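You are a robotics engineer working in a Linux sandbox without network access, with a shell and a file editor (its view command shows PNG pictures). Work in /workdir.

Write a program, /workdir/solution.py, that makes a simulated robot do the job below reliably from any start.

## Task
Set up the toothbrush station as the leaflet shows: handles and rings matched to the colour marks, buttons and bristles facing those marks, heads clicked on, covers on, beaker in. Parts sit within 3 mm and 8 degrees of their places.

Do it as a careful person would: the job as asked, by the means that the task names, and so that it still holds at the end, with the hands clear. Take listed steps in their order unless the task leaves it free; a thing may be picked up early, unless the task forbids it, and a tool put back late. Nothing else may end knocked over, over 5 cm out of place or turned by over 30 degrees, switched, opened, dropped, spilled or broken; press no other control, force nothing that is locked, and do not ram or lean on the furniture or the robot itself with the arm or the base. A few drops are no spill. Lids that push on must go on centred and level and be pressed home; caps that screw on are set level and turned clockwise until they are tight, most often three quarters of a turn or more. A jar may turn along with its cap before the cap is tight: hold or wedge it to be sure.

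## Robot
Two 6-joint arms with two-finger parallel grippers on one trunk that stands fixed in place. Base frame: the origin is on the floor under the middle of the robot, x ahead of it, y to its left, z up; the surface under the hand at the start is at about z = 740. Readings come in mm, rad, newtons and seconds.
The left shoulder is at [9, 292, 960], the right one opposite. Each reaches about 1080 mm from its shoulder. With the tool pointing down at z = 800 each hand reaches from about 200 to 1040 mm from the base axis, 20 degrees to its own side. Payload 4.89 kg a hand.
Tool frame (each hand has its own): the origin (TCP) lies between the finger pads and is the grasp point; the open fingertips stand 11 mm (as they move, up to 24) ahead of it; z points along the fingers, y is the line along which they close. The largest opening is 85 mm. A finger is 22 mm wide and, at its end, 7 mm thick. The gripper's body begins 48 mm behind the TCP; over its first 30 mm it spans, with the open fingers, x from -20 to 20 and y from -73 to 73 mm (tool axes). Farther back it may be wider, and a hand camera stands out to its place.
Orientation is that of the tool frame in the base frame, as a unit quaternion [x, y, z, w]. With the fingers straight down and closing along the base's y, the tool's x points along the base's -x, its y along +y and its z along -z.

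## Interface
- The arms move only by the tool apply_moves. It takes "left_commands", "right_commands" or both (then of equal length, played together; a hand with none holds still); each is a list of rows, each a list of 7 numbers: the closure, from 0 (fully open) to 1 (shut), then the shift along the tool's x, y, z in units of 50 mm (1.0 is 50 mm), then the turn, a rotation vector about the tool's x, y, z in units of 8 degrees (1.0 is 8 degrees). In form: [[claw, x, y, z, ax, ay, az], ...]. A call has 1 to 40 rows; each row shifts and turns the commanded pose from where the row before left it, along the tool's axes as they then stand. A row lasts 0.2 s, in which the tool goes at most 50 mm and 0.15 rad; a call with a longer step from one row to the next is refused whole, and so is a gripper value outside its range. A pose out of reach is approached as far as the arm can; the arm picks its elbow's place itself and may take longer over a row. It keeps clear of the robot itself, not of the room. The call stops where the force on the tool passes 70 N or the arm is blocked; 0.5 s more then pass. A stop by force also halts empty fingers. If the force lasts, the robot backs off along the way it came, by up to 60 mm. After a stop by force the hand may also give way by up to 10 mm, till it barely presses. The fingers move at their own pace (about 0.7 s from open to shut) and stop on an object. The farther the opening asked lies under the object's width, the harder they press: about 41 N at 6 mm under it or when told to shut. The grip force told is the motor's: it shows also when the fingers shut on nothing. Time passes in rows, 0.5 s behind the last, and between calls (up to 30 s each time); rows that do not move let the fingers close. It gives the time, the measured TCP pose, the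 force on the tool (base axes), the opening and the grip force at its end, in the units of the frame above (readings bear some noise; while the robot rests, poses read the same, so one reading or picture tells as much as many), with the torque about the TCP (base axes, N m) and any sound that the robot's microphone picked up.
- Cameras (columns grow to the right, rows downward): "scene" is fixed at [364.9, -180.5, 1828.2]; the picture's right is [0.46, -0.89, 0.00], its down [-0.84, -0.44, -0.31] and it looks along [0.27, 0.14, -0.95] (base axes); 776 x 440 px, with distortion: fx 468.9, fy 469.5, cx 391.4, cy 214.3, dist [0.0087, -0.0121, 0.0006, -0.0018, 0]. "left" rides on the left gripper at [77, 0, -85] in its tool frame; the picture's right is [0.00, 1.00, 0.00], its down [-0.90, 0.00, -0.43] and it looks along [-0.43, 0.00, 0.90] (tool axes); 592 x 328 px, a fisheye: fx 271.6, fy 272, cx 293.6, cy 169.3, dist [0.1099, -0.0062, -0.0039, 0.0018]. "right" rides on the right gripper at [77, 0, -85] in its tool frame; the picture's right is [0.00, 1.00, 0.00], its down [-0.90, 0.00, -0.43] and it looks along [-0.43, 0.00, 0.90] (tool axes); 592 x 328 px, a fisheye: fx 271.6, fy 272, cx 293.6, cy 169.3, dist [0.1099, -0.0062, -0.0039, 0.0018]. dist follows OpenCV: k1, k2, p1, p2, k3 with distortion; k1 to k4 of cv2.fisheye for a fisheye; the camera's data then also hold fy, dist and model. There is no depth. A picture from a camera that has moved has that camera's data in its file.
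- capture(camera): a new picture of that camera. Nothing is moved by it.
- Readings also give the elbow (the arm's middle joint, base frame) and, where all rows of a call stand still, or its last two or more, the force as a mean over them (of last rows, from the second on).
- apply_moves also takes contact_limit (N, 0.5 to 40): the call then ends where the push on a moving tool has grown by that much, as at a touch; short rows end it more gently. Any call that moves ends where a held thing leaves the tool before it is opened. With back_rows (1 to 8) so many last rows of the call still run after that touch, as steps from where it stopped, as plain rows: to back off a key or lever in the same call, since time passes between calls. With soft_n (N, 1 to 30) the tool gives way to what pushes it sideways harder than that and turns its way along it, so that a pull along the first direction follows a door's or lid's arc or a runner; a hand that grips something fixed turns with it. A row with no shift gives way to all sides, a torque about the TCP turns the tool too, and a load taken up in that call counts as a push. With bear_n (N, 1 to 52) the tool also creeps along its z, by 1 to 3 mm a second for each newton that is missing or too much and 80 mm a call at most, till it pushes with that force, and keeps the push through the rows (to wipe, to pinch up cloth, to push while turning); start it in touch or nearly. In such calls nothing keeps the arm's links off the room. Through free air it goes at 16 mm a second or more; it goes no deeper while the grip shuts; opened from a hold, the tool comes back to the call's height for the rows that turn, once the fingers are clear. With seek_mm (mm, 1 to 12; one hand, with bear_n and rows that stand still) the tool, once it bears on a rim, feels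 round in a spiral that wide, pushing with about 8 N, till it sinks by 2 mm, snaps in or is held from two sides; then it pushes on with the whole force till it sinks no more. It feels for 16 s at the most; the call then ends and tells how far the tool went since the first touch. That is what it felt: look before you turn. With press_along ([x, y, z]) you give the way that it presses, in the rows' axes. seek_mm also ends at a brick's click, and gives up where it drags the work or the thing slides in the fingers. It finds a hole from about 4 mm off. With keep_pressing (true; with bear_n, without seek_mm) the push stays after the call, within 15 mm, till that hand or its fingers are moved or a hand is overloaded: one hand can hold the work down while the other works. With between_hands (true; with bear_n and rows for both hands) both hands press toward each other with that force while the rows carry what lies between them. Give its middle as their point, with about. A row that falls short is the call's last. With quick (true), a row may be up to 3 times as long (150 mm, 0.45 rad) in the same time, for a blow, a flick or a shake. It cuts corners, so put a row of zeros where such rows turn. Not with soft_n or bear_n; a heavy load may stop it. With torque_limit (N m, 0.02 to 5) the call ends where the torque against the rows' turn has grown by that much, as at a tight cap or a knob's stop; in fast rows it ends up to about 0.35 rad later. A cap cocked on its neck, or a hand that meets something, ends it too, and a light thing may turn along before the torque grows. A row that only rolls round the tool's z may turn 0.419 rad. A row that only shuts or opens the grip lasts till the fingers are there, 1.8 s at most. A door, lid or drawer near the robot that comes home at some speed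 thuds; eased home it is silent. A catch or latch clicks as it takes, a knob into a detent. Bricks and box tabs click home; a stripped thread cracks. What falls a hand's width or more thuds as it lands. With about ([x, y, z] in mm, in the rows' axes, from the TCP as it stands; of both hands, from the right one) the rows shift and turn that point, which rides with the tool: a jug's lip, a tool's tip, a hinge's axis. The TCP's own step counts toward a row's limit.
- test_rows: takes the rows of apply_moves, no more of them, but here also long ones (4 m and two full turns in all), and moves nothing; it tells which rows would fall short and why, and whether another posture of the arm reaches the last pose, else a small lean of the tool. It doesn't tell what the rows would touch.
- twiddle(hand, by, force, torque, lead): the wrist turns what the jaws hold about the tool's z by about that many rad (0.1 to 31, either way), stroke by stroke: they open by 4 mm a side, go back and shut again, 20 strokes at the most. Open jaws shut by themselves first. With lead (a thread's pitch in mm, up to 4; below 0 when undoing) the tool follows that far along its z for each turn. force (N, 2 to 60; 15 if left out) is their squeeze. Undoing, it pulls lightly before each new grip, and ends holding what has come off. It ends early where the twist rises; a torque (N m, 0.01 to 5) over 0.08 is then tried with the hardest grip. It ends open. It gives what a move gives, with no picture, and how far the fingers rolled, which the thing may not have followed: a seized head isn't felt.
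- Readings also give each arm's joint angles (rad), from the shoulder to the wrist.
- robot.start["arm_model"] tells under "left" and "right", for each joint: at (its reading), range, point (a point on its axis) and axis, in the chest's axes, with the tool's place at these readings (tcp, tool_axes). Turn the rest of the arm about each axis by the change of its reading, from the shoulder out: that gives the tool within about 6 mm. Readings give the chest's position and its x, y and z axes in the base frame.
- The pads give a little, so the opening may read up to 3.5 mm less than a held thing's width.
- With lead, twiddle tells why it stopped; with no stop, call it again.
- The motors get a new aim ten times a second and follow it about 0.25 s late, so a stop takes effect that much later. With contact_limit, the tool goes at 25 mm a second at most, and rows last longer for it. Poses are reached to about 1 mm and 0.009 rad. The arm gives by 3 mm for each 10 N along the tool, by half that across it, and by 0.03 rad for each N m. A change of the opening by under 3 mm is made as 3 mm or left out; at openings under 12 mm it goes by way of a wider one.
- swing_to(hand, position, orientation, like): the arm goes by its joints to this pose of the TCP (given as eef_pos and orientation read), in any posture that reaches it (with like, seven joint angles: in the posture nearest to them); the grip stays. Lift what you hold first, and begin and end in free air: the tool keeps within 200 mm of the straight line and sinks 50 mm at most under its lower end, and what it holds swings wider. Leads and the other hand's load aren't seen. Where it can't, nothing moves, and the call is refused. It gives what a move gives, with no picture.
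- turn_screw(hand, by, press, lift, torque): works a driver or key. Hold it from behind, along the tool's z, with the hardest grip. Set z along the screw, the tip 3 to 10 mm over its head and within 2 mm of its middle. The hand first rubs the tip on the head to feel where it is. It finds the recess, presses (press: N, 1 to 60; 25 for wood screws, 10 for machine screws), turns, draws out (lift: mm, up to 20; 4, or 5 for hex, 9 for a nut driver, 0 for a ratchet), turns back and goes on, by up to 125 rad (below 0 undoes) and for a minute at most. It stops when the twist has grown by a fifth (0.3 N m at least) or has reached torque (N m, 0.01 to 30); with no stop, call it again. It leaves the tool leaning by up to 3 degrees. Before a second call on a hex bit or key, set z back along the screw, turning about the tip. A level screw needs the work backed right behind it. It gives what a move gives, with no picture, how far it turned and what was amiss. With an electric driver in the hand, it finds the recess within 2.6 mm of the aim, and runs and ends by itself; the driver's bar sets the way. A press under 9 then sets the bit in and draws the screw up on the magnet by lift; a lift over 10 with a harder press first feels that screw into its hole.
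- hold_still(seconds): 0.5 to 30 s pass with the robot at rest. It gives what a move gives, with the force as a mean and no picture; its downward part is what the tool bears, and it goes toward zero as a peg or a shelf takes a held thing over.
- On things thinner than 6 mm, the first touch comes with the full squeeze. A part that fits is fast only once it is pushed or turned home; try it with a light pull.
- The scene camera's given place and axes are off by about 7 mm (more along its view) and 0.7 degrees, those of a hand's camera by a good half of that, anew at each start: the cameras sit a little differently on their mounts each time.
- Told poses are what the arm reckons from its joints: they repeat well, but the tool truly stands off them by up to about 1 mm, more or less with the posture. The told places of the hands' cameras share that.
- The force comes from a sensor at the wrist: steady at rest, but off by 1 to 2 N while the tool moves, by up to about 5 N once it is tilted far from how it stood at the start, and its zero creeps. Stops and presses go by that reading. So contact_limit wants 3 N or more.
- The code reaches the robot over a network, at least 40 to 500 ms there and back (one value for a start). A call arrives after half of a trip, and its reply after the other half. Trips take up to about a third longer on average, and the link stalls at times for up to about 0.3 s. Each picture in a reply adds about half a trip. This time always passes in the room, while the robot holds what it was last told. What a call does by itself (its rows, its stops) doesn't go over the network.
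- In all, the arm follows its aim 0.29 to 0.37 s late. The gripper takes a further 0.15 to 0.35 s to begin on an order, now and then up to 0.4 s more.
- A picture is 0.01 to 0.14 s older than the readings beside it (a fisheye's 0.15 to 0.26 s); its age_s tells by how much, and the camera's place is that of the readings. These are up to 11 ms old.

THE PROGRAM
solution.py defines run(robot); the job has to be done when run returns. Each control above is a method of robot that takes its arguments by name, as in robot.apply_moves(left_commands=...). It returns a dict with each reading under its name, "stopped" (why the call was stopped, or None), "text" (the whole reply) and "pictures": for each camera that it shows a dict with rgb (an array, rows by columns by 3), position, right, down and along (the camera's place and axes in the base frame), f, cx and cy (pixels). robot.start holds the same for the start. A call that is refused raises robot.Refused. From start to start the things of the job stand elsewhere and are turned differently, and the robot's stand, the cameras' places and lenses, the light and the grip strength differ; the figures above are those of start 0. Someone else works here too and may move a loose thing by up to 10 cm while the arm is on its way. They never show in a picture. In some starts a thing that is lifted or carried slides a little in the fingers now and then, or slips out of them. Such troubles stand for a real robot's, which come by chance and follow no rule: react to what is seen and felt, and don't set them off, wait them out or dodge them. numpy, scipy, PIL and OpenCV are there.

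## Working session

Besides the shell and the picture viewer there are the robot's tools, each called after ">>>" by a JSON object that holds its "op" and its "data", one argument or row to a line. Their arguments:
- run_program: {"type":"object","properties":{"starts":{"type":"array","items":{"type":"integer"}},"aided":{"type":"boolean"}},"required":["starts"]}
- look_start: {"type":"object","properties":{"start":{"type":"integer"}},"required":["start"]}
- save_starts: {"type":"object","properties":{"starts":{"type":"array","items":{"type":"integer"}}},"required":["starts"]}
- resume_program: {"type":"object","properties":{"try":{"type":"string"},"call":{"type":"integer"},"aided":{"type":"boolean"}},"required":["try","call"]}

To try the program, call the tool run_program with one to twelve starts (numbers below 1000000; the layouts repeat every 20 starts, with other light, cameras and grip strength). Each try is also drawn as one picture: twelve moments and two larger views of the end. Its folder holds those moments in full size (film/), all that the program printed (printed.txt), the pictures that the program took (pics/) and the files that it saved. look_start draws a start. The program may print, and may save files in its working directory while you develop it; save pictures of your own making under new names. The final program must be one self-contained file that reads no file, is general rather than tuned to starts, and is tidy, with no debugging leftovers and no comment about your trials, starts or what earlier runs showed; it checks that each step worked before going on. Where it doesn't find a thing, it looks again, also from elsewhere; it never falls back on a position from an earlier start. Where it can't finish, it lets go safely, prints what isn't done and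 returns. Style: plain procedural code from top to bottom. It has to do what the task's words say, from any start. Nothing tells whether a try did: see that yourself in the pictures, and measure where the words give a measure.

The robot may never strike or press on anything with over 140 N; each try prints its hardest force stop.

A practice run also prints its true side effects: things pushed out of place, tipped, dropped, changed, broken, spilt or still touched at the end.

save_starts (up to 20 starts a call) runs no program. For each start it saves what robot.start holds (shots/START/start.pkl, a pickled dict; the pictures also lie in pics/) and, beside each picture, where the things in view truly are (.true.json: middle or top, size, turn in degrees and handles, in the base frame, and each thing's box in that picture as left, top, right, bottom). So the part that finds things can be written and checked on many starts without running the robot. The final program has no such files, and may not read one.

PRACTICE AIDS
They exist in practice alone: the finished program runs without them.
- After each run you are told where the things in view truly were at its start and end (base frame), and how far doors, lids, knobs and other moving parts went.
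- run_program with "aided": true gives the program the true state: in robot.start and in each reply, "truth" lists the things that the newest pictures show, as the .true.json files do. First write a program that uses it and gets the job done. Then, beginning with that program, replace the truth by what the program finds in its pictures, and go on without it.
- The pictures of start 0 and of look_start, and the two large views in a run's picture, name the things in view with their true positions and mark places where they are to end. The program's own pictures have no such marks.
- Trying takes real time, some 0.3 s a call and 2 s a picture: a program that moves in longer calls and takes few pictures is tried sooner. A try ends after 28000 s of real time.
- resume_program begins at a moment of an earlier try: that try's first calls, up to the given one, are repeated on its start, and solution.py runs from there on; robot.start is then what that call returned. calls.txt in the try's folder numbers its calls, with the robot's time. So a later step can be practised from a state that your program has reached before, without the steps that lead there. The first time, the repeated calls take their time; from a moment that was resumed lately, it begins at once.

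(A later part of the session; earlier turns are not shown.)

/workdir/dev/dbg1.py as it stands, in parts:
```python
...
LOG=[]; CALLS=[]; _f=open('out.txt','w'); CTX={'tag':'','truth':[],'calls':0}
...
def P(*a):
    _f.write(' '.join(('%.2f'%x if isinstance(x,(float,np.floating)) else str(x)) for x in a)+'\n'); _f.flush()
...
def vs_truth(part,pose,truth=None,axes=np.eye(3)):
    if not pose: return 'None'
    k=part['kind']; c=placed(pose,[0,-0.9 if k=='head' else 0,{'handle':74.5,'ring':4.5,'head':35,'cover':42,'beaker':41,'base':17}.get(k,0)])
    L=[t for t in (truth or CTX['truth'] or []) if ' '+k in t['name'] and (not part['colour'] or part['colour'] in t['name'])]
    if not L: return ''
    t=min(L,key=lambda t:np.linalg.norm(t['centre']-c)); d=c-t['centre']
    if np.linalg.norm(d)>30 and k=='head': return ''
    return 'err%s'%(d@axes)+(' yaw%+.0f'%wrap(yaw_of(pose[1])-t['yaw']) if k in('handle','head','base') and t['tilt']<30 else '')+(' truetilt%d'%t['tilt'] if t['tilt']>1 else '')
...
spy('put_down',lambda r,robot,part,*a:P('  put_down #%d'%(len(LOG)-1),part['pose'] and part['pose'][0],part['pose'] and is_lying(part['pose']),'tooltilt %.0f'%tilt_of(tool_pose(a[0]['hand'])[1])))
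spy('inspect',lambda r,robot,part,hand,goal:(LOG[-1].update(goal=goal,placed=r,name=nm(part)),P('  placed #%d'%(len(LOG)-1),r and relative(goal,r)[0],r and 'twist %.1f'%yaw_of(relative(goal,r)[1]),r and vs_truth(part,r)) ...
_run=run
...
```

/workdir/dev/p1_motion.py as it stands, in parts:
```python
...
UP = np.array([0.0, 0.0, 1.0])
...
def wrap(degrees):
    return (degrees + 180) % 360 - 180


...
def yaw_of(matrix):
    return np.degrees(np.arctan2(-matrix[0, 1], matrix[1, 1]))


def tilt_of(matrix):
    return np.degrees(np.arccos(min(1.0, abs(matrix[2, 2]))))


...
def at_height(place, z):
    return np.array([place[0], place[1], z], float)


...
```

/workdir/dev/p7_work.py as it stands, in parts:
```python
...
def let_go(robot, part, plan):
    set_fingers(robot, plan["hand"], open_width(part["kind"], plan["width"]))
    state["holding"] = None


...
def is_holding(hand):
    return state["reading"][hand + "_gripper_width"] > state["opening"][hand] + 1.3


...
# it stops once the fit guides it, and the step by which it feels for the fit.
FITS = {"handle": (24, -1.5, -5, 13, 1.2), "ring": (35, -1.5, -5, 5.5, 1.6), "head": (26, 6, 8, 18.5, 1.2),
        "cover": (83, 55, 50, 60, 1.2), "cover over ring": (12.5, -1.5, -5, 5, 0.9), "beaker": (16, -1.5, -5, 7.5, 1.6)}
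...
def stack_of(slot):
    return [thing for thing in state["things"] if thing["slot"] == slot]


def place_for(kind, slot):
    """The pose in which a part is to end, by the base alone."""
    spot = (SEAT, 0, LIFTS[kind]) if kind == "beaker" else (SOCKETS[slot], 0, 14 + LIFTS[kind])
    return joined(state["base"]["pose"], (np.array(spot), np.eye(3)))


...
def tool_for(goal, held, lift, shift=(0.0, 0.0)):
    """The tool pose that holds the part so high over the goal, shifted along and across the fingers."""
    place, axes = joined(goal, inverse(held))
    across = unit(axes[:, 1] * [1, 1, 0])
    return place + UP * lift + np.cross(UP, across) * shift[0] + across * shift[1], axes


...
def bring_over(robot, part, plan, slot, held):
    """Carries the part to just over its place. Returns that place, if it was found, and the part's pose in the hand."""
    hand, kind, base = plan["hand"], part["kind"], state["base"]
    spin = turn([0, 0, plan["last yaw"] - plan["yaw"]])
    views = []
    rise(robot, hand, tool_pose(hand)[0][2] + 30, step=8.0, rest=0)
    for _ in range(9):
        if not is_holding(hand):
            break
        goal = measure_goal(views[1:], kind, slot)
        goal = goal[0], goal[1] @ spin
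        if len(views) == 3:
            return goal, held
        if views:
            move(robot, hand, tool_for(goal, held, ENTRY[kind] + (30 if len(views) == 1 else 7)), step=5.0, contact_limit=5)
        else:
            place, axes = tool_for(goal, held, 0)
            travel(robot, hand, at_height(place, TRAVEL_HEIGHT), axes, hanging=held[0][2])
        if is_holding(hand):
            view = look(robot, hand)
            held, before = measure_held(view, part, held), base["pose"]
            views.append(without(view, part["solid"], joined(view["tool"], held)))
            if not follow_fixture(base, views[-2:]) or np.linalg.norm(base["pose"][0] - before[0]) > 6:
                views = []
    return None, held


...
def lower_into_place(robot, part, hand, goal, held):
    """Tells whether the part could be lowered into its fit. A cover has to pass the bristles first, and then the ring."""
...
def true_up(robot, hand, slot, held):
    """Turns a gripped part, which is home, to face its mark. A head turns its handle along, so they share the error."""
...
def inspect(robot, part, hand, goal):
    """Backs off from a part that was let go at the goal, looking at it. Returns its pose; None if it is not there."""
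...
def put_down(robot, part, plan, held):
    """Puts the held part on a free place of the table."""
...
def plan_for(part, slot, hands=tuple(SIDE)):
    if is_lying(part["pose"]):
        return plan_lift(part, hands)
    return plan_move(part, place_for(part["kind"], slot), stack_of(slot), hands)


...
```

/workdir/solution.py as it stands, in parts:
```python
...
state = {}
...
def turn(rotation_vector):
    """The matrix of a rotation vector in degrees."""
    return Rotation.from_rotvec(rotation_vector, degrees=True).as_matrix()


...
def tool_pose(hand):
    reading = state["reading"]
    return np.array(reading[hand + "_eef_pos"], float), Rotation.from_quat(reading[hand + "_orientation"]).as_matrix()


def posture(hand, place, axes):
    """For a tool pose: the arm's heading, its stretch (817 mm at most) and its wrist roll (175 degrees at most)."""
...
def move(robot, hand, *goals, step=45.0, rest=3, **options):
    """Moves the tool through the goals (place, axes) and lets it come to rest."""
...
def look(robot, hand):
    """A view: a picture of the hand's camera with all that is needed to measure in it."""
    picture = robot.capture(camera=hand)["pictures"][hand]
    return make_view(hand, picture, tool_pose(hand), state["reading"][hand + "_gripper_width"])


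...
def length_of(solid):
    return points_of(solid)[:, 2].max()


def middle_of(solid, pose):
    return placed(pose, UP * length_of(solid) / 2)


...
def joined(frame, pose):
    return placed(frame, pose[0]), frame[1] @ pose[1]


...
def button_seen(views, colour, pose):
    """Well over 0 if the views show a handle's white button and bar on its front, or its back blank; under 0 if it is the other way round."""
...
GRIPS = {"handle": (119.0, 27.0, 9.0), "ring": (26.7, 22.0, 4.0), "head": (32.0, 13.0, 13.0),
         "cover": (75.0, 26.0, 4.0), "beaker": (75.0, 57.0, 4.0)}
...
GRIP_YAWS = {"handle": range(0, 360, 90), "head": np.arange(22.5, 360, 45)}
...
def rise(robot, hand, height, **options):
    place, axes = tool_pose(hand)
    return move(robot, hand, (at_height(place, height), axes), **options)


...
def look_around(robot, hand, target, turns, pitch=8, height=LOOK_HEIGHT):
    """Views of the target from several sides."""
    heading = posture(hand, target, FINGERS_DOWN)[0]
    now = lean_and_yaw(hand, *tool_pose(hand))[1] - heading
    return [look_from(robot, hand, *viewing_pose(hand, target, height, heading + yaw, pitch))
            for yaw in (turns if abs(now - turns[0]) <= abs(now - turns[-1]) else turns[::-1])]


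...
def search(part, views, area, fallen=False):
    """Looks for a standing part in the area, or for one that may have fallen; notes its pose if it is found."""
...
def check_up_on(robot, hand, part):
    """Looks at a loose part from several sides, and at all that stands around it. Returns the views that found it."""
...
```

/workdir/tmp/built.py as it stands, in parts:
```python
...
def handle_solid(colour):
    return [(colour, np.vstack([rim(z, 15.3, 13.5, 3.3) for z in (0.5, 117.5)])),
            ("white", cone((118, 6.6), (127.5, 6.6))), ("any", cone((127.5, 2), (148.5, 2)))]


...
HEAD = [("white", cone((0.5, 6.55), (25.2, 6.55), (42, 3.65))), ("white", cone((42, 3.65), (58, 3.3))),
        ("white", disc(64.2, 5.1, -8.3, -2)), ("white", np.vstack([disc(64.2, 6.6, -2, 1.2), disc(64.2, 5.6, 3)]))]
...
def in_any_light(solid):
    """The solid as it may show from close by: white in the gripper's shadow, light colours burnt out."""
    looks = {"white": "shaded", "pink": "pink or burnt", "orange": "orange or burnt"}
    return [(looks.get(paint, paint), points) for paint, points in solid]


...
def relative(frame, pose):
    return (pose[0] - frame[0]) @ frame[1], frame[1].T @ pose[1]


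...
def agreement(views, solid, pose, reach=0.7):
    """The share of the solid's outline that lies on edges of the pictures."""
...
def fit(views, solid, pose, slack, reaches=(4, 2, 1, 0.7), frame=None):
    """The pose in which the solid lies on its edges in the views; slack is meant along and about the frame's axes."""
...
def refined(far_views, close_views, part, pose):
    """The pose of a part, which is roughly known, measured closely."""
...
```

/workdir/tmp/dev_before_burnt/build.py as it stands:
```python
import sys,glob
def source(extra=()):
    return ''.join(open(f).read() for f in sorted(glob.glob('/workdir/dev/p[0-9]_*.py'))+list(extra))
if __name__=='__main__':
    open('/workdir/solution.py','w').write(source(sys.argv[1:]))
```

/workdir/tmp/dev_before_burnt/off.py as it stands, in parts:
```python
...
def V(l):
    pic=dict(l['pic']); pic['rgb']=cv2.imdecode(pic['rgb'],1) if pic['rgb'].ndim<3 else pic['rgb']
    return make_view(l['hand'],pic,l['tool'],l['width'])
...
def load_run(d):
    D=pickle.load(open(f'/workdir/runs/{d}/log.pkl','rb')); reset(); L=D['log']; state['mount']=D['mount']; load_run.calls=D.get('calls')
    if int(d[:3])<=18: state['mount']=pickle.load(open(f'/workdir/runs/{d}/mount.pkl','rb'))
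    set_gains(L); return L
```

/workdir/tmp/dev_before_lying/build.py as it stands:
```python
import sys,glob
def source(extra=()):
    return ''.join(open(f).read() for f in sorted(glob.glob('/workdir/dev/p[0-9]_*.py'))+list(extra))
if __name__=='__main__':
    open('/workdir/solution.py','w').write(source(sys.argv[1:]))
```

```bash
cd /workdir; awk '/== install head/{f=1} f' runs/027_start57/out.txt | grep -v "goal \[" | sed 's/  */ /g; s/\[ /[/g' | cut -c1-175 | head -64
```

```text
== install head slot 0 call 365 t 694.00 [581.1 -265.3 748. ] right 
 check #164 3 err[1.2 -0.4 0. ] yaw-8 ag 0.54 
 FORCED HIGH
 pick #168 [-0. 0.1 51.3] w 13.20 43.80 err[0.4 -1.1 -1. ] yaw-0 truetilt4 [22, 22, 0] clear 8.90
 lowered #172 True 14.90 pecks 1
 placed #177 [-0.8 -1.1 1.1] twist -50.6 err[-1. -0.2 -14.9] yaw-52 truetilt3
 -> False home False
== install head slot 0 call 402 t 775.80 [695.6 66.1 882.1] left 
 check #180 3 err[-1.3 -0.3 -14.9] yaw-98 truetilt3 ag 0.44 
 pick #183 None w 28.00 0.10 None [22, 22, 0] clear 22.34
 -> False home False
== install head slot 0 call 416 t 819.60 [695.1 66.4 882.1] right 
 check #186 3 err[-1.1 -0.4 -13.9] yaw-15 truetilt3 ag 0.51 
 pick #189 None w 27.60 0.10 None [22, 22, 0] clear 29.85
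 -> False home False
== install head slot 0 call 431 t 860.10 [695.2 66. 882.1] left 
 check #192 3 err[-2. 0.5 -13.9] yaw-73 truetilt3 ag 0.43 
 pick #195 None w 28.40 0.10 None [158, 158, 0] clear 24.33
 -> False home False
== install head slot 1 call 447 t 903.40 [539.8 -371.2 748. ] right 
 check #198 3 ag 0.50 
 FORCED HIGH
 pick #202 [-0.5 0.1 51.6] w 11.60 43.50 [22, 22, 0] clear 8.90
 held #206 [8.2 0.2 55.8] moved [8.7 0.1 4.2] [0. 12.7 -0. ] ag 0.37 tilt 12 w 11.60
 lowered #206 True 17.88 pecks 1
 placed #211 [0.1 0. -0.1] twist -8.0 
 -> False home False
== install head slot 1 call 486 t 974.30 [701.4 11.1 880.9] left 
 check #214 3 ag 0.31 
 pick #216 None w 28.00 0.10 None [338, 338, 20] clear -4.51
 -> False home False
== install head slot 1 call 499 t 1010.30 [557.1 -319.2 748. ] right 
 !! call 500 t 1020.80 check_up_on [676.9 66.1 1064.6] F [0. 0. 0.5] w 28.00 thud
 check #219 3 err[1.2 -0.3 0. ] yaw-5 ag 0.52 
 pick #223 [0.2 0.6 31.9] w 12.70 43.50 err[0.1 -1.4 0. ] yaw+0 [22, 22, 0] clear 8.90
 FORCED TWIST
 lowered #227 True 14.30 pecks 1
 press 28 True F 27.10 z 913.00
 placed #232 [-0.4 -1. 0.9] twist 4.8 err[-0.2 0. 0.9] yaw-5
 -> True home True
== install head slot 2 call 539 t 1089.40 [521.1 -421.5 748. ] right 
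 check #235 3 ag 0.49 
 pick #239 [-1.3 0.4 33.5] w 12.70 43.60 [22, 22, 0] clear 8.90
 lowered #243 True 14.90 pecks 1
 press 28 False F 22.80 z 916.80
 press 35 True F 34.90 z 912.60
 placed #248 [-1.1 -0.1 0.8] twist -1.5 
 -> True home True
== install head slot 3 call 577 t 1162.00 [678.3 66.8 774. ] right 
 check #251 3 ag 0.77 
 pick #255 [19. 0. 20.6] w 12.70 44.10 [0, 0, 19] clear 38.71
 put_down #256 [553.8 105.4 749.4] True tooltilt 0
 -> False home False
== install head slot 3 call 598 t 1211.10 [553.8 105.4 749.4] right LYING
 check #259 3 ag 0.79 
 pick #263 [6. -0.1 35.9] w 12.70 43.80 [0, -47, 19] clear 23.77
 put_down #264 [535.9 136.1 739.5] False tooltilt 46
 -> False home False
== look_again #276 call 646 missing []
== install head slot 0 call 646 t 1299.40 [694.1 66.7 882.1] left 
 check #279 3 err[-0.9 -0.9 -13.9] yaw+112 truetilt3 ag 0.44 
 pick #282 None w 28.40 0.10 None [22, 22, 0] clear 13.97
 -> False home False
== install head slot 0 call 659 t 1328.80 [694. 65.9 882.1] right 
```

```bash
cd /workdir && awk '/call 659/{f=1} f' runs/027_start57/out.txt | grep -v "goal \[\|held #" | sed 's/  */ /g; s/\[ /[/g' | cut -c1-150 | awk '/pick.*None/{next} /check/{next} /-> False home False/{next} {print}' | head -32; echo ------; awk '/== install head/{f=1} f' runs/027_start56/out.txt | grep -v "goal \[\|held #\|-> False home F" | sed 's/  */ /g; s/\[ /[/g' | cut -c1-130 | head -42
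```

```text
== install head slot 0 call 659 t 1328.80 [694. 65.9 882.1] right 
== install head slot 0 call 674 t 1359.30 [695.6 66.1 882.1] left 
== install head slot 3 call 690 t 1396.90 [536.1 139.6 739.5] right 
 pick #301 [-0.6 0.3 31.9] w 12.70 43.90 [22, 22, 0] clear 24.04
 lowered #307 True 13.50 pecks 3
 press 28 True F 27.30 z 912.80
 placed #312 [-0.2 -0.1 0.8] twist 0.4 
 -> True home True
== look_again #324 call 764 missing []
== install head slot 0 call 764 t 1525.30 [694.5 66. 882.1] left 
== install head slot 0 call 777 t 1556.70 [694.1 65.9 882.1] right 
== install head slot 0 call 792 t 1589.80 [695.6 65.9 882.1] left 
== look_again #354 call 837 missing []
== install head slot 0 call 837 t 1666.30 [695.4 66.6 882.1] left 
== install head slot 0 call 850 t 1694.90 [694.1 66. 882.1] right 
== install head slot 0 call 865 t 1725.00 [696. 65.6 882.1] left 
 pick #373 [16.7 0.2 27.8] w 13.20 43.80 err[-2.8 2. -13.9] yaw+82 truetilt3 [338, 338, 30] clear 8.59
 lowered #388 False 34.70 pecks 12
 !! call 939 t 1837.00 put_down [579.9 191.9 892.2] F [0.7 1. 6.6] w 12.70 stopped in row 28 (left hand): the force on the tool passed its limit at 10
 put_down #389 [576. 191.9 739.5] False tooltilt 34
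== look_again #401 call 972 missing ['head']
end t 1917.50 calls 973 real 2145.05 cpu 296.66
------
== install head slot 3 call 459 t 980.70 [538.7 -159. 748. ] left 
 check #203 3 err[0.3 -1.1 0. ] yaw+3 ag 0.53 
 FORCED HIGH
 pick #207 [-0.6 0.4 52. ] w 13.60 45.30 err[-1.6 0.1 -1. ] yaw-1 truetilt3 [158, 158, 0] clear 8.90
 lowered #211 True 14.08 pecks 1
 placed #216 [0. -0.1 0.7] twist 58.8 err[1.4 0.8 -14.3] yaw+60 truetilt3
== install head slot 3 call 495 t 1064.90 [437. 191. 881.7] left 
 check #219 3 err[1.5 0.6 -14.3] yaw+78 truetilt3 ag 0.43 
 pick #222 None w 28.10 0.00 None [158, 158, 0] clear 22.96
== install head slot 3 call 508 t 1101.70 [437.4 190.5 881.7] right 
 check #225 3 err[1.4 -0.3 -13.3] yaw+67 truetilt3 ag 0.44 
 pick #228 None w 28.40 0.00 None [22, 22, 0] clear 25.28
== install head slot 3 call 525 t 1163.90 [437.9 190.7 881.7] left 
 check #231 3 err[1.2 -1. -13.3] yaw-87 truetilt3 ag 0.43 
 pick #234 None w 28.40 0.00 None [22, 22, 0] clear 23.03
== install head slot 2 call 541 t 1211.80 [525.8 -269.8 748. ] right 
 check #237 3 ag 0.62 
 FORCED HIGH
 pick #241 [-0.9 -0.2 51.1] w 11.90 46.20 [22, 22, 0] clear 8.90
 lowered #245 True 10.33 pecks 1
 placed #250 [0.5 2. 13.8] twist 22.5 
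== install head slot 2 call 580 t 1298.80 [442.1 135.8 894.8] left 
 check #253 3 ag 0.64 
 pick #257 [-0.2 -0.5 32.1] w 12.80 45.80 [158, 158, 0] clear 20.90
 !! call 604 t 1357.30 bring_over [445.5 132.5 942.1] F [0.3 1.3 -0.6] w 12.80 thud, thud
 lowered #272 False 25.58 pecks 12
 put_down #273 [596. 151.8 739.5] False tooltilt 1
== install head slot 2 call 658 t 1481.20 [531.3 -214.5 748. ] right 
 check #276 3 err[-0.8 -0.3 -0. ] yaw-7 ag 0.59 
 pick #280 [-0.8 0.3 31.5] w 12.80 46.00 err[-0.8 -0.4 -0. ] yaw+0 [22, 22, 0] clear 8.90
 FORCED TWIST
 lowered #295 False 26.10 pecks 12
 put_down #296 [664. -332.1 739.5] False tooltilt 0
== install head slot 2 call 736 t 1676.00 [519. -323.7 748. ] right 
 check #299 3 ag 0.58 
 pick #303 [0.1 -0. 31.1] w 12.80 45.90 [338, 338, 0] clear 8.90
 lowered #318 False 25.90 pecks 12
 put_down #319 [755.9 -419.8 739.5] False tooltilt 0
== install head slot 2 call 813 t 1861.00 [663.1 -333. 739.5] right 
 check #322 3 err[-0.6 -0.6 0. ] yaw-0 ag 0.73 
 pick #326 [-1. -0.2 31.9] w 12.80 45.70 err[-0.5 -0.2 0. ] yaw-2 [338, 338, 0] clear 20.94
 lowered #341 False 26.10 pecks 12
```

```bash
cd /workdir && awk '/== install head/{f=1} /== install cover/{f=0} f' runs/027_start58/out.txt | grep -v "goal \[\|held #\|-> False home F" | sed 's/  */ /g; s/\[ /[/g' | cut -c1-120 | head -52; cat dev/t_key.py | head -30
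```

```text
== install head slot 3 call 389 t 727.00 [529.7 -213.7 748. ] right 
 check #176 3 err[-0.1 -0.5 0. ] yaw-4 ag 0.63 
 FORCED HIGH
 pick #180 [-0.3 -0.5 51.2] w 13.90 40.60 err[-1.7 -0.2 -1. ] yaw+2 truetilt3 [22, 22, 0] clear 8.90
 lowered #195 False 25.48 pecks 12
 put_down #196 [440. 176. 739.5] False tooltilt 8
== install head slot 3 call 466 t 905.00 [532. -324.4 748. ] right 
 check #199 3 ag 0.62 
 FORCED HIGH
 pick #203 [0.4 -0.4 51.1] w 12.40 40.50 [158, 158, 0] clear 8.90
 lowered #218 False 25.53 pecks 12
 put_down #219 [560. 128. 739.5] False tooltilt 15
== install head slot 3 call 542 t 1084.50 [530.4 -268.9 748. ] right 
 check #222 3 ag 0.58 
 pick #226 [-0.3 0.6 31.6] w 12.80 41.10 [22, 22, 0] clear 8.90
 FORCED TWIST
 lowered #230 True 14.50 pecks 1
 press 28 True F 28.30 z 912.50
 placed #235 [-0.9 0.8 1.1] twist 12.2 
 -> False home True
== install head slot 3 call 581 t 1170.00 [394.4 28.4 882.1] left 
 check #238 3 ag 0.65 
 pick #242 [0.2 -0.2 31.4] w 12.80 41.00 [158, 158, 0] clear 30.71
 true_up
 placed #247 [0.7 0.6 0.6] twist 4.9 
 -> True home True
== install head slot 2 call 609 t 1224.50 [527.9 -160.6 748. ] right 
 check #250 3 err[-0.3 -0.1 -0. ] yaw+2 ag 0.63 
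 pick #254 [0.3 0.1 32.1] w 12.80 40.50 err[-1. 0.1 -0. ] yaw-2 [202, 202, 0] clear 8.90
 lowered #258 True 14.10 pecks 1
 press 28 True F 20.90 z 914.10
 placed #263 [1.2 0.2 1.2] twist 1.6 err[-0.9 -0.2 0.2] yaw+0
 -> True home True
== install head slot 0 call 647 t 1301.70 [440. 176. 739.5] left 
 check #266 3 err[-0.2 -0.6 0. ] yaw+2 ag 0.70 
 pick #270 [0.1 -0.2 31.9] w 12.80 40.80 err[0.3 0.1 0. ] yaw-1 [158, 158, 0] clear 26.29
 lowered #274 True 14.60 pecks 1
 press 28 False F 27.10 z 918.00
 press 35 True F 36.70 z 912.00
 placed #279 [0.9 -0.2 0.8] twist 0.0 err[-0.5 0.3 0.8] yaw-0
 -> True home True
== install head slot 1 call 686 t 1381.60 [560. 128. 739.5] left 
 check #282 3 ag 0.77 
 pick #286 [5.3 0.1 34.8] w 12.80 41.00 [0, -45, 19] clear 24.16
 put_down #287 [600. 107.9 739.5] False tooltilt 44
== install head slot 1 call 706 t 1425.50 [600. 107.9 739.5] left 
 check #290 3 ag 0.68 
 pick #294 [-0.4 -0.2 31.6] w 12.80 41.20 [158, 158, 0] clear 22.06
 lowered #298 True 14.50 pecks 1
 press 28 True F 17.80 z 912.60
 placed #303 [0.2 0.3 0.6] twist 3.1 
 -> True home True

_f=open('out.txt','w')
def P(*a): _f.write(' '.join(str(np.round(x,2)) if isinstance(x,(np.ndarray,float)) else str(x) for x in a)+'\n'); _f.flush()
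def rep(robot,tag):
    hand='right'; r=state['reading']; p=tool_pose(hand)
    T=[t for t in robot.capture(camera=hand)['truth'] if np.linalg.norm(np.array(t['centre'])[:2]-p[0][:2])<15]
    P(tag,p[0],'yaw',yaw_of(p[1]),'F',r[hand+'_ft_force'],'M',r[hand+'_moment'],'w',r[hand+'_gripper_width'],r.get('heard'),(r['stopped'] or '')[:40],[(t['name'][-6:],t['centre'][2],t['yaw']) for t in T])
def run(robot):
    import pickle
    s=robot.start; robot_start=pickle.load(open('/workdir/shots/0/start.pkl','rb')) if False else None
    hand='right'
    state.update(reading=robot.apply_moves(right_commands=[[1,0,0,0,0,0,0]]),opening={'left':85.,'right':0.},shoulder={'left':np.array([60,420,1123.]),'right':np.array([60,-420,1123.])})
    p,a=tool_pose(hand); rep(robot,'start')
    def go(z,yaw,**k):
        q,b=tool_pose(hand); sw=turn_of(b.T@turn([0,0,yaw])@a); n=int(max(abs(sw).max()/3,abs(z-q[2])/3))+1
        play(robot,hand,[[closure(hand),*(b.T@(at_height(p,z)-q)/50/n).tolist(),*(sw/8/n).tolist()]]*n+[[closure(hand),0,0,0,0,0,0]]*3,**k)
    for yaw in (45,30,20,12):
        go(p[2]+2,yaw); sn=press(robot,hand,28) or press(robot,hand,35); rep(robot,'pressed %d %s'%(yaw,sn))
        if sn: break
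    set_fingers(robot,hand,28); rep(robot,'open'); set_fingers(robot,hand,0); p=tool_pose(hand)[0]
    for d in (-5,-10,-15,-20,-30):
        go(p[2],yaw+d,torque_limit=0.5); rep(robot,'twist %d'%d)
    set_fingers(robot,hand,28); rep(robot,'open')
```

```bash
cd /workdir; cat > tmp/g6.py <<'E'
exec(open('/workdir/dev/off.py').read())
def test(L,i,tag):
    l=L[i]; goal=l['goal']; cl=[V(L[k]) for k in (i-2,i-3,i-4)]; far=[V(L[i-1]),V(L[i])]; views=far+cl; S=in_any_light(HEAD)
    T=[t for k in range(i-4,i+1) for t in L[k]['truth'] or [] if ' head' in t['name'] and np.linalg.norm(np.array(t['centre'])[:2]-goal[0][:2])<8]
    o=[]
    for lean in (0,1.5):
        poses=[fit(views,S,(goal[0]+UP*lift,goal[1]),(1,1,3,lean,lean,0),(4,3,1.5,0.7) if lean else (3,1.5,.7)) for lift in (0,4.5,9,15,21)]
        a=[agreement(views,S,p,1.0) for p in poses]; p=poses[np.argmax(a)]
        q=refined(far,cl,{'solid':HEAD,'kind':'head'},p)
        o.append('z%.1f ag%.2f tilt%.1f tw%.0f'%(p[0][2]-goal[0][2],max(a),tilt_of(p[1]),yaw_of(relative(goal,q)[1])))
    print(tag,i,o,T and ('true z%.0f tw%.0f tilt%d'%(T[-1]['centre'][2]-916,wrap(T[-1]['yaw']-yaw_of(goal[1])),T[-1]['tilt'])))
    H=[t for k in range(i-4,i+1) for t in L[k]['truth'] or [] if 'handle' in t['name'] and np.linalg.norm(np.array(t['centre'])[:2]-goal[0][:2])<8]
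    if H:
        c=H[-1]['name'].split()[0]; p=fit(far,in_any_light(handle_solid(c)),(at_height(goal[0],754),goal[1]),(1,1,0,0,0,6),(2,1,0.7))
        print('      handle tw %.1f true %.0f'%(yaw_of(relative(goal,p)[1]),wrap(H[-1]['yaw']-yaw_of(goal[1]))))
for r in ('027_start56','027_start57','027_start58'):
    L=load_run(r)
    for i in [i for i,l in enumerate(L) if l.get('name')=='head'][:5]: test(L,i,r[-2:])
E
python3 tmp/g6.py | sed "s/['\[,]//g; s/\]//g" | paste -sd' ' | sed 's/ \(5[678] [0-9][0-9][0-9]\)/\n\1/g; s/  */ /g'
```

```text
56 216 z14.5 ag0.49 tilt0.0 tw37 z15.6 ag0.68 tilt3.4 tw-2 true z15 tw-1 tilt3 handle tw -1.5 true -1
56 250 z13.6 ag0.49 tilt0.0 tw22 z14.8 ag0.54 tilt1.9 tw21 handle tw 0.7 true 1
56 450 z0.9 ag0.70 tilt0.0 tw5 z0.8 ag0.71 tilt1.0 tw5 handle tw -2.6 true -2
56 542 z0.9 ag0.70 tilt0.0 tw2 z1.1 ag0.73 tilt1.0 tw3 true z0 tw2 tilt1 handle tw -0.1 true 0
57 177 z1.1 ag0.50 tilt0.0 tw-51 z16.3 ag0.67 tilt2.8 tw3 true z16 tw1 tilt3 handle tw -0.5 true -1
57 211 z-0.1 ag0.39 tilt0.0 tw-9 z0.3 ag0.41 tilt1.4 tw-7 handle tw -0.5 true -0
57 232 z0.9 ag0.65 tilt0.0 tw5 z0.6 ag0.67 tilt1.5 tw5 true z0 tw10 tilt0 handle tw -1.6 true -1
57 248 z0.8 ag0.57 tilt0.0 tw-1 z0.6 ag0.57 tilt0.4 tw-2 handle tw -0.6 true 1
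57 312 z0.8 ag0.56 tilt0.0 tw0 z1.4 ag0.57 tilt0.5 tw1 handle tw 1.9 true 1
58 235 z1.1 ag0.61 tilt0.0 tw12 z0.9 ag0.63 tilt1.2 tw11 handle tw 1.9 true 0
58 247 z0.6 ag0.64 tilt0.0 tw5 z0.4 ag0.64 tilt0.7 tw5 handle tw -2.2 true -4
58 263 z1.2 ag0.64 tilt0.0 tw2 z1.8 ag0.65 tilt1.3 tw1 true z1 tw1 tilt1 handle tw 3.7 true 1
58 279 z0.8 ag0.55 tilt0.0 tw0 z-0.1 ag0.54 tilt0.8 tw0 true z0 tw0 tilt0 handle tw 2.0 true 2
58 303 z0.6 ag0.62 tilt0.0 tw3 z0.4 ag0.63 tilt0.8 tw4 handle tw 0.2 true -2
```

```bash
cd /workdir && python3 - <<'E'
import re
f='dev/p7_work.py'
def sub(a,b):
    s=open(f).read(); assert s.count(a)==1,(a,s.count(a)); open(f,'w').write(s.replace(a,b))
def func(name,text):
    s=open(f).read(); m=re.search(r'(?ms)^def %s\(.*?(?=^\n\n)'%name,s); open(f,'w').write(s[:m.start()]+text+s[m.end():])
sub('"head": (26, 6, 8, 18.5, 1.2)','"head": (26, 3, 4.5, 18.5, 1.2)')
sub('''    for _ in range(9):
        if not is_holding(hand):
            break
''','''    for _ in range(9):
        off_its_flats = kind == "head" and np.linalg.norm(held[0]) > GRIPS[kind][0] + 11
        if off_its_flats or not is_holding(hand):
            break
''')
sub('''"""Carries the part to just over its place. Returns that place, if it was found, and the part's pose in the hand."""''',
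    '''"""Carries the part to just over its place. Returns that place, if all went well, and the part's pose in the hand."""''')
func('true_up','''def true_up(robot, part, hand, slot, held):
    """Turns a gripped part in its place to face its mark. A head that is home turns its handle along, so they share the error."""
    pose, axes = joined(tool_pose(hand), held), state["base"]["pose"][1]
    if part["kind"] == "head" and part["home"]:
        axes = axes @ turn([0, 0, yaw_of(relative(handle_in(slot)["pose"], pose)[1]) / 2])
    move(robot, hand, tool_for((pose[0], axes), held, 0))
''')
func('inspect','''def inspect(robot, part, hand, slot, goal):
    """Backs off from a part that was let go at the goal, looking at it. Returns its pose; None if it is not there."""
    close_views = [look(robot, hand)]
    for lift in (10, 55):
        rise(robot, hand, max(tool_pose(hand)[0][2] + 10, goal[0][2] + length_of(part["solid"]) + 24 + lift), step=15.0)
        close_views.insert(0, look(robot, hand))
    far_views = look_around(robot, hand, middle_of(part["solid"], goal), (-55, 55))
    views, solid = far_views + close_views, in_any_light(part["solid"])
    lean = 1.5 if part["kind"] == "head" and not part["home"] else 0
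    starts = [(goal[0] + UP * lift, goal[1]) for lift in (0, 4.5, 9, 15, 21)]
    poses = [fit(views, solid, start, (1, 1, 3, lean, lean, 0), (3 + lean, 3, 1.5, 0.7)) for start in starts]
    pose = max(poses, key=lambda pose: agreement(views, solid, pose, 1.0))
    if agreement(views, solid, pose, 1.2) < 0.2:
        return None
    pose = refined(far_views, close_views, part, pose)
    if part["kind"] == "head":
        handle = handle_in(slot)
        handle["pose"] = fit(far_views, in_any_light(handle["solid"]), place_for("handle", slot), (1, 1, 0, 0, 0, 6), (2, 1, 0.7))
    if part["kind"] == "handle" and button_seen(views, part["colour"], pose) < -0.25:
        return pose[0], pose[1] @ turn([0, 0, 180])
    return pose
''')
sub('''def place_for(kind, slot):''','''def handle_in(slot):
    return next(thing for thing in stack_of(slot) if thing["kind"] == "handle")


def place_for(kind, slot):''')
func('install','''def note_result(part, slot, goal, trued):
    """Notes whether a part that was let go in its slot is home, and whether it and its handle face the mark."""
    part["slot"] = slot
    turned = [part, handle_in(slot)] if part["kind"] in GRIP_YAWS else []
    twist = max([abs(yaw_of(relative(goal, thing["pose"])[1])) for thing in turned], default=0.0)
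    if part["kind"] != "head":
        part["home"] = np.linalg.norm(part["pose"][0] - goal[0]) < 3.5 and twist < 30
    part["done"] = part["home"] and twist < (8 if trued else 5)


def install(robot, part, slot, hand):
    """Stands a fallen part up, brings a part to its place, or sets it right there, and notes how it stands then."""
    views = check_up_on(robot, hand, part)
    plan = views and plan_for(part, slot, [hand])
    if not plan:
        return
    kind, goal = part["kind"], place_for(part["kind"], slot)
    stays = part["home"] or (kind == "head" and part["slot"] is not None)  # Pulling at a head would lift its handle.
    held = pick_up(robot, part, plan, views)
    if not held:
        part["failures"].append(plan)
        return
    if "along" in plan:
        put_down(robot, part, plan, held)
        return
    if stays:
        true_up(robot, part, hand, slot, held)
    else:
        goal, held = bring_over(robot, part, plan, slot, held)
        guided, held = lower_into_place(robot, part, hand, goal, held) if goal else (False, held)
        if not guided:
            part["failures"].append(plan)
            put_down(robot, part, plan, held)
            return
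    if kind == "head" and not part["home"]:
        click_home(robot, part, plan, goal)
        part["home"] = state["snapped"]
    let_go(robot, part, plan)
    part["pose"] = inspect(robot, part, hand, slot, goal)
    if part["pose"]:
        note_result(part, slot, goal, stays)
''')
f='dev/dbg1.py'
sub("lambda r,robot,part,hand,goal:(LOG","lambda r,robot,part,hand,slot,goal:(LOG")
sub("r and vs_truth(part,r))))","r and vs_truth(part,r),'htw %.1f'%yaw_of(relative(goal,handle_in(slot)['pose'])[1]) if part['kind']=='head' else '')))")
E
cat > dev/t_slide.py <<'E'


TODO={'high':1,'twists':[45,10,None]}
_pick_up=pick_up
def pick_up(robot,part,plan,views):
    if part['kind']=='head' and TODO['high'] and part['tries']==1:
        TODO['high']-=1; old=GRIPS['head']; GRIPS['head']=(51.0,13.0,13.0); P('  FORCED HIGH')
        r=_pick_up(robot,part,plan,views); GRIPS['head']=old; return r
    return _pick_up(robot,part,plan,views)
_bring=bring_over
def bring_over(robot,part,plan,slot,held):
    if part['kind']=='head' and TODO['twists'] and np.linalg.norm(held[0])<40:
        a=TODO['twists'].pop(0); P('  FORCED TWIST',a)
        if a is None: TODO['skip']=True; return _bring(robot,part,plan,slot,held)
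        a*=1 if abs(posture(plan['hand'],*tool_for((place_for('head',slot)[0],place_for('head',slot)[1]@turn([0,0,a])),held,0))[2])<160 else -1
        plan['last yaw']+=a
        g,h=_bring(robot,part,plan,slot,held); plan['last yaw']=plan['yaw']
        if not g: return g,h
        t=turn([0,0,a])
        return (g[0],g[1]@t.T),(h[0],h[1]@t.T)
    return _bring(robot,part,plan,slot,held)
_click=click_home
def click_home(*a):
    if not TODO.pop('skip',False): _click(*a)
E
python3 dev/build.py dev/dbg1.py dev/t_slide.py && python3 -c "import ast;ast.parse(open('solution.py').read())"; sed -n '/^def true_up/,/^def put_down/p' dev/p7_work.py | head -12
```

```text
def true_up(robot, part, hand, slot, held):
    """Turns a gripped part in its place to face its mark. A head that is home turns its handle along, so they share the error."""
    pose, axes = joined(tool_pose(hand), held), state["base"]["pose"][1]
    if part["kind"] == "head" and part["home"]:
        axes = axes @ turn([0, 0, yaw_of(relative(handle_in(slot)["pose"], pose)[1]) / 2])
    move(robot, hand, tool_for((pose[0], axes), held, 0))


def inspect(robot, part, hand, slot, goal):
    """Backs off from a part that was let go at the goal, looking at it. Returns its pose; None if it is not there."""
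    close_views = [look(robot, hand)]
    for lift in (10, 55):
```

>>> {"op": "run_program", "data": {
  "starts": [56,57,58,59],
  "aided": true
}}

```text
start 56: the program ran to its end; ended at 1845 s after 838 calls; force stops 0; side effects: none; picture: runs/028_start56/film.png
truly, at the start (base frame, mm): charging base middle [442.0, 141.0, 757.0], turned 96.0 degrees; green brush handle middle [739.0, 109.0, 814.0], turned 1.0 degrees; green ring middle [793.0, 322.0, 744.0], turned 63.0 degrees; clear brush cover middle [345.0, -221.0, 782.0], turned 53.0 degrees; orange brush handle middle [707.0, 372.0, 814.0], turned -174.0 degrees; orange ring middle [731.0, 223.0, 744.0], turned -166.0 degrees; clear brush cover middle [670.0, 56.0, 782.0], turned -132.0 degrees; purple brush handle middle [572.0, 188.0, 814.0], turned -155.0 degrees; purple ring middle [594.0, 83.0, 744.0], turned 137.0 degrees; clear brush cover middle [488.0, -87.0, 782.0], turned 82.0 degrees; pink brush handle middle [559.0, 341.0, 814.0], turned -17.0 degrees; pink ring middle [464.0, 363.0, 744.0], turned 14.0 degrees; clear brush cover middle [471.0, -388.0, 782.0], turned 148.0 degrees; teal rinse beaker middle [671.0, -138.0, 781.0], turned 74.0 degrees; brush head middle [538.0, -158.0, 783.0], turned -71.0 degrees; brush head middle [533.0, -212.0, 783.0], turned -136.0 degrees
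truly, at the end (base frame, mm): charging base middle [442.0, 141.0, 757.0], turned 96.0 degrees; green brush handle middle [454.0, 26.0, 828.0], turned 96.0 degrees; green ring middle [455.0, 27.0, 876.0], turned 118.0 degrees; clear brush cover middle [449.0, 80.0, 914.0], turned 149.0 degrees; orange brush handle middle [449.0, 81.0, 828.0], turned 96.0 degrees; orange ring middle [449.0, 80.0, 876.0], turned -70.0 degrees; clear brush cover middle [455.0, 27.0, 914.0], turned -37.0 degrees; purple brush handle middle [442.0, 136.0, 828.0], turned 91.0 degrees; purple ring middle [442.0, 136.0, 876.0], turned -129.0 degrees; clear brush cover middle [442.0, 136.0, 914.0], turned 177.0 degrees; pink brush handle middle [437.0, 191.0, 828.0], turned 87.0 degrees; pink ring middle [437.0, 191.0, 876.0], turned 98.0 degrees; clear brush cover middle [437.0, 191.0, 914.0], turned 31.0 degrees; teal rinse beaker middle [431.0, 251.0, 803.0], turned -9.0 degrees; brush head middle [455.0, 27.0, 916.0], turned 97.0 degrees; brush head middle [443.0, 136.0, 916.0], turned 101.0 degrees

start 57: the program ran to its end; ended at 2073 s after 1034 calls; force stops 0; side effects: none; picture: runs/028_start57/film.png
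truly, at the start (base frame, mm): charging base middle [708.0, -49.0, 757.0], turned -84.0 degrees; green brush handle middle [601.0, 392.0, 814.0], turned -47.0 degrees; green ring middle [828.0, 357.0, 744.0], turned 165.0 degrees; clear brush cover middle [818.0, -264.0, 782.0], turned -168.0 degrees; orange brush handle middle [868.0, 207.0, 814.0], turned 47.0 degrees; orange ring middle [844.0, -50.0, 744.0], turned -42.0 degrees; clear brush cover middle [611.0, -160.0, 782.0], turned -153.0 degrees; purple brush handle middle [601.0, 243.0, 814.0], turned -16.0 degrees; purple ring middle [885.0, 312.0, 744.0], turned -35.0 degrees; clear brush cover middle [814.0, -139.0, 782.0], turned 121.0 degrees; pink brush handle middle [858.0, 57.0, 814.0], turned -30.0 degrees; pink ring middle [654.0, 216.0, 744.0], turned -126.0 degrees; clear brush cover middle [706.0, -347.0, 782.0], turned -121.0 degrees; teal rinse beaker middle [546.0, -18.0, 781.0], turned 102.0 degrees; brush head middle [579.0, -265.0, 783.0], turned -85.0 degrees; brush head middle [560.0, -316.0, 783.0], turned -150.0 degrees
truly, at the end (base frame, mm): charging base middle [708.0, -49.0, 757.0], turned -84.0 degrees; green brush handle middle [695.0, 66.0, 828.0], turned -93.0 degrees; green ring middle [695.0, 65.0, 876.0], turned 76.0 degrees; clear brush cover middle [703.0, 11.0, 914.0], turned 109.0 degrees; orange brush handle middle [702.0, 11.0, 828.0], turned -89.0 degrees; orange ring middle [702.0, 11.0, 876.0], turned -124.0 degrees; clear brush cover middle [708.0, -43.0, 914.0], turned 123.0 degrees; purple brush handle middle [708.0, -43.0, 828.0], turned -84.0 degrees; purple ring middle [708.0, -43.0, 876.0], turned -120.0 degrees; clear brush cover middle [714.0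, -99.0, 914.0], turned -158.0 degrees; pink brush handle middle [714.0, -99.0, 828.0], turned -83.0 degrees; pink ring middle [714.0, -99.0, 876.0], turned 152.0 degrees; clear brush cover middle [695.0, 65.0, 914.0], turned 155.0 degrees; teal rinse beaker middle [720.0, -159.0, 803.0], turned -160.0 degrees; brush head middle [713.0, -99.0, 916.0], turned -83.0 degrees; brush head middle [707.0, -43.0, 916.0], turned -84.0 degrees

start 58: the program ran to its end; ended at 1904 s after 987 calls; force stops 0; side effects: none; picture: runs/028_start58/film.png
truly, at the start (base frame, mm): charging base middle [439.0, 6.0, 757.0], turned 153.0 degrees; green brush handle middle [460.0, 367.0, 814.0], turned 112.0 degrees; green ring middle [554.0, 187.0, 744.0], turned 100.0 degrees; clear brush cover middle [839.0, -280.0, 782.0], turned -60.0 degrees; orange brush handle middle [390.0, 247.0, 814.0], turned 42.0 degrees; orange ring middle [761.0, 377.0, 744.0], turned 104.0 degrees; clear brush cover middle [736.0, -232.0, 782.0], turned -169.0 degrees; purple brush handle middle [531.0, 250.0, 814.0], turned 109.0 degrees; purple ring middle [430.0, 452.0, 744.0], turned 10.0 degrees; clear brush cover middle [450.0, -172.0, 782.0], turned 10.0 degrees; pink brush handle middle [453.0, 241.0, 814.0], turned -170.0 degrees; pink ring middle [684.0, 17.0, 744.0], turned 169.0 degrees; clear brush cover middle [667.0, -131.0, 782.0], turned -107.0 degrees; teal rinse beaker middle [667.0, -52.0, 781.0], turned 70.0 degrees; brush head middle [529.0, -159.0, 783.0], turned -64.0 degrees; brush head middle [530.0, -213.0, 783.0], turned -129.0 degrees
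truly, at the end (base frame, mm): charging base middle [439.0, 6.0, 757.0], turned 153.0 degrees; green brush handle middle [541.0, -46.0, 828.0], turned 152.0 degrees; green ring middle [541.0, -46.0, 876.0], turned -110.0 degrees; clear brush cover middle [395.0, 29.0, 914.0], turned 95.0 degrees; orange brush handle middle [492.0, -21.0, 828.0], turned 151.0 degrees; orange ring middle [492.0, -21.0, 876.0], turned 79.0 degrees; clear brush cover middle [492.0, -21.0, 914.0], turned -15.0 degrees; purple brush handle middle [443.0, 3.0, 828.0], turned 149.0 degrees; purple ring middle [443.0, 3.0, 876.0], turned -20.0 degrees; clear brush cover middle [443.0, 3.0, 914.0], turned 163.0 degrees; pink brush handle middle [395.0, 29.0, 828.0], turned 162.0 degrees; pink ring middle [395.0, 29.0, 876.0], turned 61.0 degrees; clear brush cover middle [541.0, -46.0, 914.0], turned -15.0 degrees; teal rinse beaker middle [341.0, 56.0, 803.0], turned 12.0 degrees; brush head middle [542.0, -46.0, 916.0], turned 152.0 degrees; brush head middle [395.0, 29.0, 916.0], turned 153.0 degrees

start 59: the program ran to its end; ended at 1810 s after 807 calls; force stops 0; side effects: none; picture: runs/028_start59/film.png
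truly, at the start (base frame, mm): charging base middle [547.0, 93.0, 757.0], turned -1.0 degrees; green brush handle middle [616.0, 286.0, 814.0], turned 6.0 degrees; green ring middle [543.0, 229.0, 744.0], turned 122.0 degrees; clear brush cover middle [814.0, -269.0, 782.0], turned 82.0 degrees; orange brush handle middle [713.0, 262.0, 814.0], turned 120.0 degrees; orange ring middle [621.0, 542.0, 744.0], turned 88.0 degrees; clear brush cover middle [850.0, -164.0, 782.0], turned -68.0 degrees; purple brush handle middle [749.0, 188.0, 814.0], turned 25.0 degrees; purple ring middle [845.0, 405.0, 744.0], turned 88.0 degrees; clear brush cover middle [698.0, -3.0, 782.0], turned -29.0 degrees; pink brush handle middle [626.0, 395.0, 814.0], turned 48.0 degrees; pink ring middle [660.0, 184.0, 744.0], turned -119.0 degrees; clear brush cover middle [667.0, -77.0, 782.0], turned 163.0 degrees; teal rinse beaker middle [795.0, 1.0, 781.0], turned 145.0 degrees; brush head middle [715.0, -143.0, 783.0], turned -75.0 degrees; brush head middle [706.0, -197.0, 783.0], turned -140.0 degrees
truly, at the end (base frame, mm): charging base middle [547.0, 93.0, 757.0], turned -1.0 degrees; green brush handle middle [433.0, 96.0, 828.0], turned -10.0 degrees; green ring middle [432.0, 96.0, 876.0], turned 109.0 degrees; clear brush cover middle [542.0, 93.0, 914.0], turned 81.0 degrees; orange brush handle middle [487.0, 95.0, 828.0], turned 1.0 degrees; orange ring middle [488.0, 95.0, 876.0], turned 58.0 degrees; clear brush cover middle [597.0, 92.0, 914.0], turned -70.0 degrees; purple brush handle middle [543.0, 94.0, 828.0], turned -2.0 degrees; purple ring middle [542.0, 94.0, 876.0], turned 86.0 degrees; clear brush cover middle [432.0, 96.0, 914.0], turned -30.0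 degrees; pink brush handle middle [597.0, 92.0, 828.0], turned -3.0 degrees; pink ring middle [597.0, 92.0, 876.0], turned 147.0 degrees; clear brush cover middle [488.0, 95.0, 914.0], turned 162.0 degrees; teal rinse beaker middle [658.0, 91.0, 803.0], turned -6.0 degrees; brush head middle [487.0, 94.0, 916.0], turned 8.0 degrees; brush head middle [543.0, 93.0, 916.0], turned -1.0 degrees
```

```bash
cd /workdir; for s in 56 57 58 59; do echo "## $s"; awk '/== install head/{f=1} /== install cover/{f=0} f' runs/028_start$s/out.txt | grep "FORCED\|placed\|true_up\|press\|put_down\|None\|!!" | sed 's/  */ /g; s/\[ /[/g; s/err\[[^]]*\]//; s/ F [-0-9.]* z/ z/; s/FORCED //; s/placed #[0-9]* \[[-0-9.]* [-0-9.]* /\nplaced [/; s/put_down.*/put_down/; s/\(pick\).*None.*/pickNone/' | cut -c1-70 | paste -sd' ' | sed 's/ TWIST/\nTWIST/g' | sed 's/  */ /g'; done
```

```text
## 56
 HIGH goal None base yaw-0 put_down 
TWIST 45 press 28 False z 912.70 press 35 False z 912.70 placed [-0.1] twist -4.8 htw 5.1 !! call 435 t 989.10 true_up [437.6 189.6 912.1] F [-0.8 1.1 -0.5] w true_up press 28 True z 912.10 placed [0.9] twist -2.0 htw -6.7 
TWIST 10 press 28 True z 913.40 placed [0.5] twist 8.9 yaw-1 htw 0.6 true_up placed [0.6] twist 2.6 yaw-3 htw -1.5 
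TWIST None placed [14.7] twist 1.0 htw 2.8 press 28 False z 914.70 press 35 True z 912.60 placed [0.9] twist -1.2 yaw-2 htw -2.6 true_up press 28 True z 913.20 placed [0.7] twist -0.3 htw -1.7
## 57
 HIGH goal None base yaw+0 put_down 
TWIST 45 press 28 False z 913.60 press 35 False z 912.40 placed [0.4] twist -19.1 htw -0.5 !! call 422 t 850.80 true_up [694.9 67.5 914.3] F [0. 0.1 0. ] w 12.7 true_up press 28 True z 914.30 placed [0.2] twist 1.9 htw -4.0 
TWIST 10 press 28 False z 935.10 press 35 False z 934.80 !! call 482 t 976.20 click_home [703.6 7.9 935. ] F [0. 0.4 -0.3] w 2 placed [-0.2] twist 2.9 htw -5.0 pickNone 
TWIST None placed [15.5] twist 1.1 htw -5.6 put_down put_down press 28 False z 916.50 press 35 True z 912.20 placed [0.4] twist 1.9 yaw+2 htw -0.1 put_down put_down true_up press 28 False z 916.80 press 35 True z 912.10 placed [-0.2] twist -1.4 htw -0.9 press 28 True z 912.00 placed [0.8] twist 0.5 yaw+1 htw -1.5
## 58
 HIGH goal None base yaw-0 put_down 
TWIST 45 press 28 False z 918.70 press 35 False z 912.80 placed [0.6] twist 32.5 yaw+79 htw 1.6 !! call 567 t 1134.80 true_up [394.2 28.3 914.5] F [1.6 0.5 -1.1] w 1 true_up press 28 True z 914.50 placed [0.3] twist 3.3 yaw+3 htw 4.6 
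TWIST 10 press 28 False z 918.20 press 35 True z 912.40 placed [0.8] twist 10.9 htw 2.6 true_up placed [0.3] twist 5.1 htw -2.5 
TWIST None placed [15.7] twist 0.7 yaw-0 htw -1.9 press 28 True z 912.30 placed [1.5] twist -1.2 htw -0.8 true_up press 28 False z 918.70 press 35 True z 913.00 placed [0.7] twist -1.7 yaw-1 htw -2.9
## 59
 HIGH goal None base yaw-0 put_down 
TWIST 45 press 28 False z 912.50 press 35 False z 912.40 placed [0.6] twist -14.6 htw 0.5 !! call 434 t 998.50 true_up [432.2 94.9 913.1] F [-1. 0.6 0.4] w 12. true_up press 28 True z 913.10 placed [0.6] twist 1.1 htw -7.4 
TWIST 10 press 28 True z 913.20 placed [1.1] twist 5.0 yaw-4 htw 0.2 
TWIST None placed [15.5] twist -0.4 yaw-1 htw -4.7 press 28 False z 918.40 press 35 True z 912.30 placed [0.4] twist 1.1 htw -0.2 true_up press 28 False z 918.60 press 35 True z 912.40 placed [0.3] twist -1.2 yaw-2 htw 1.3
```

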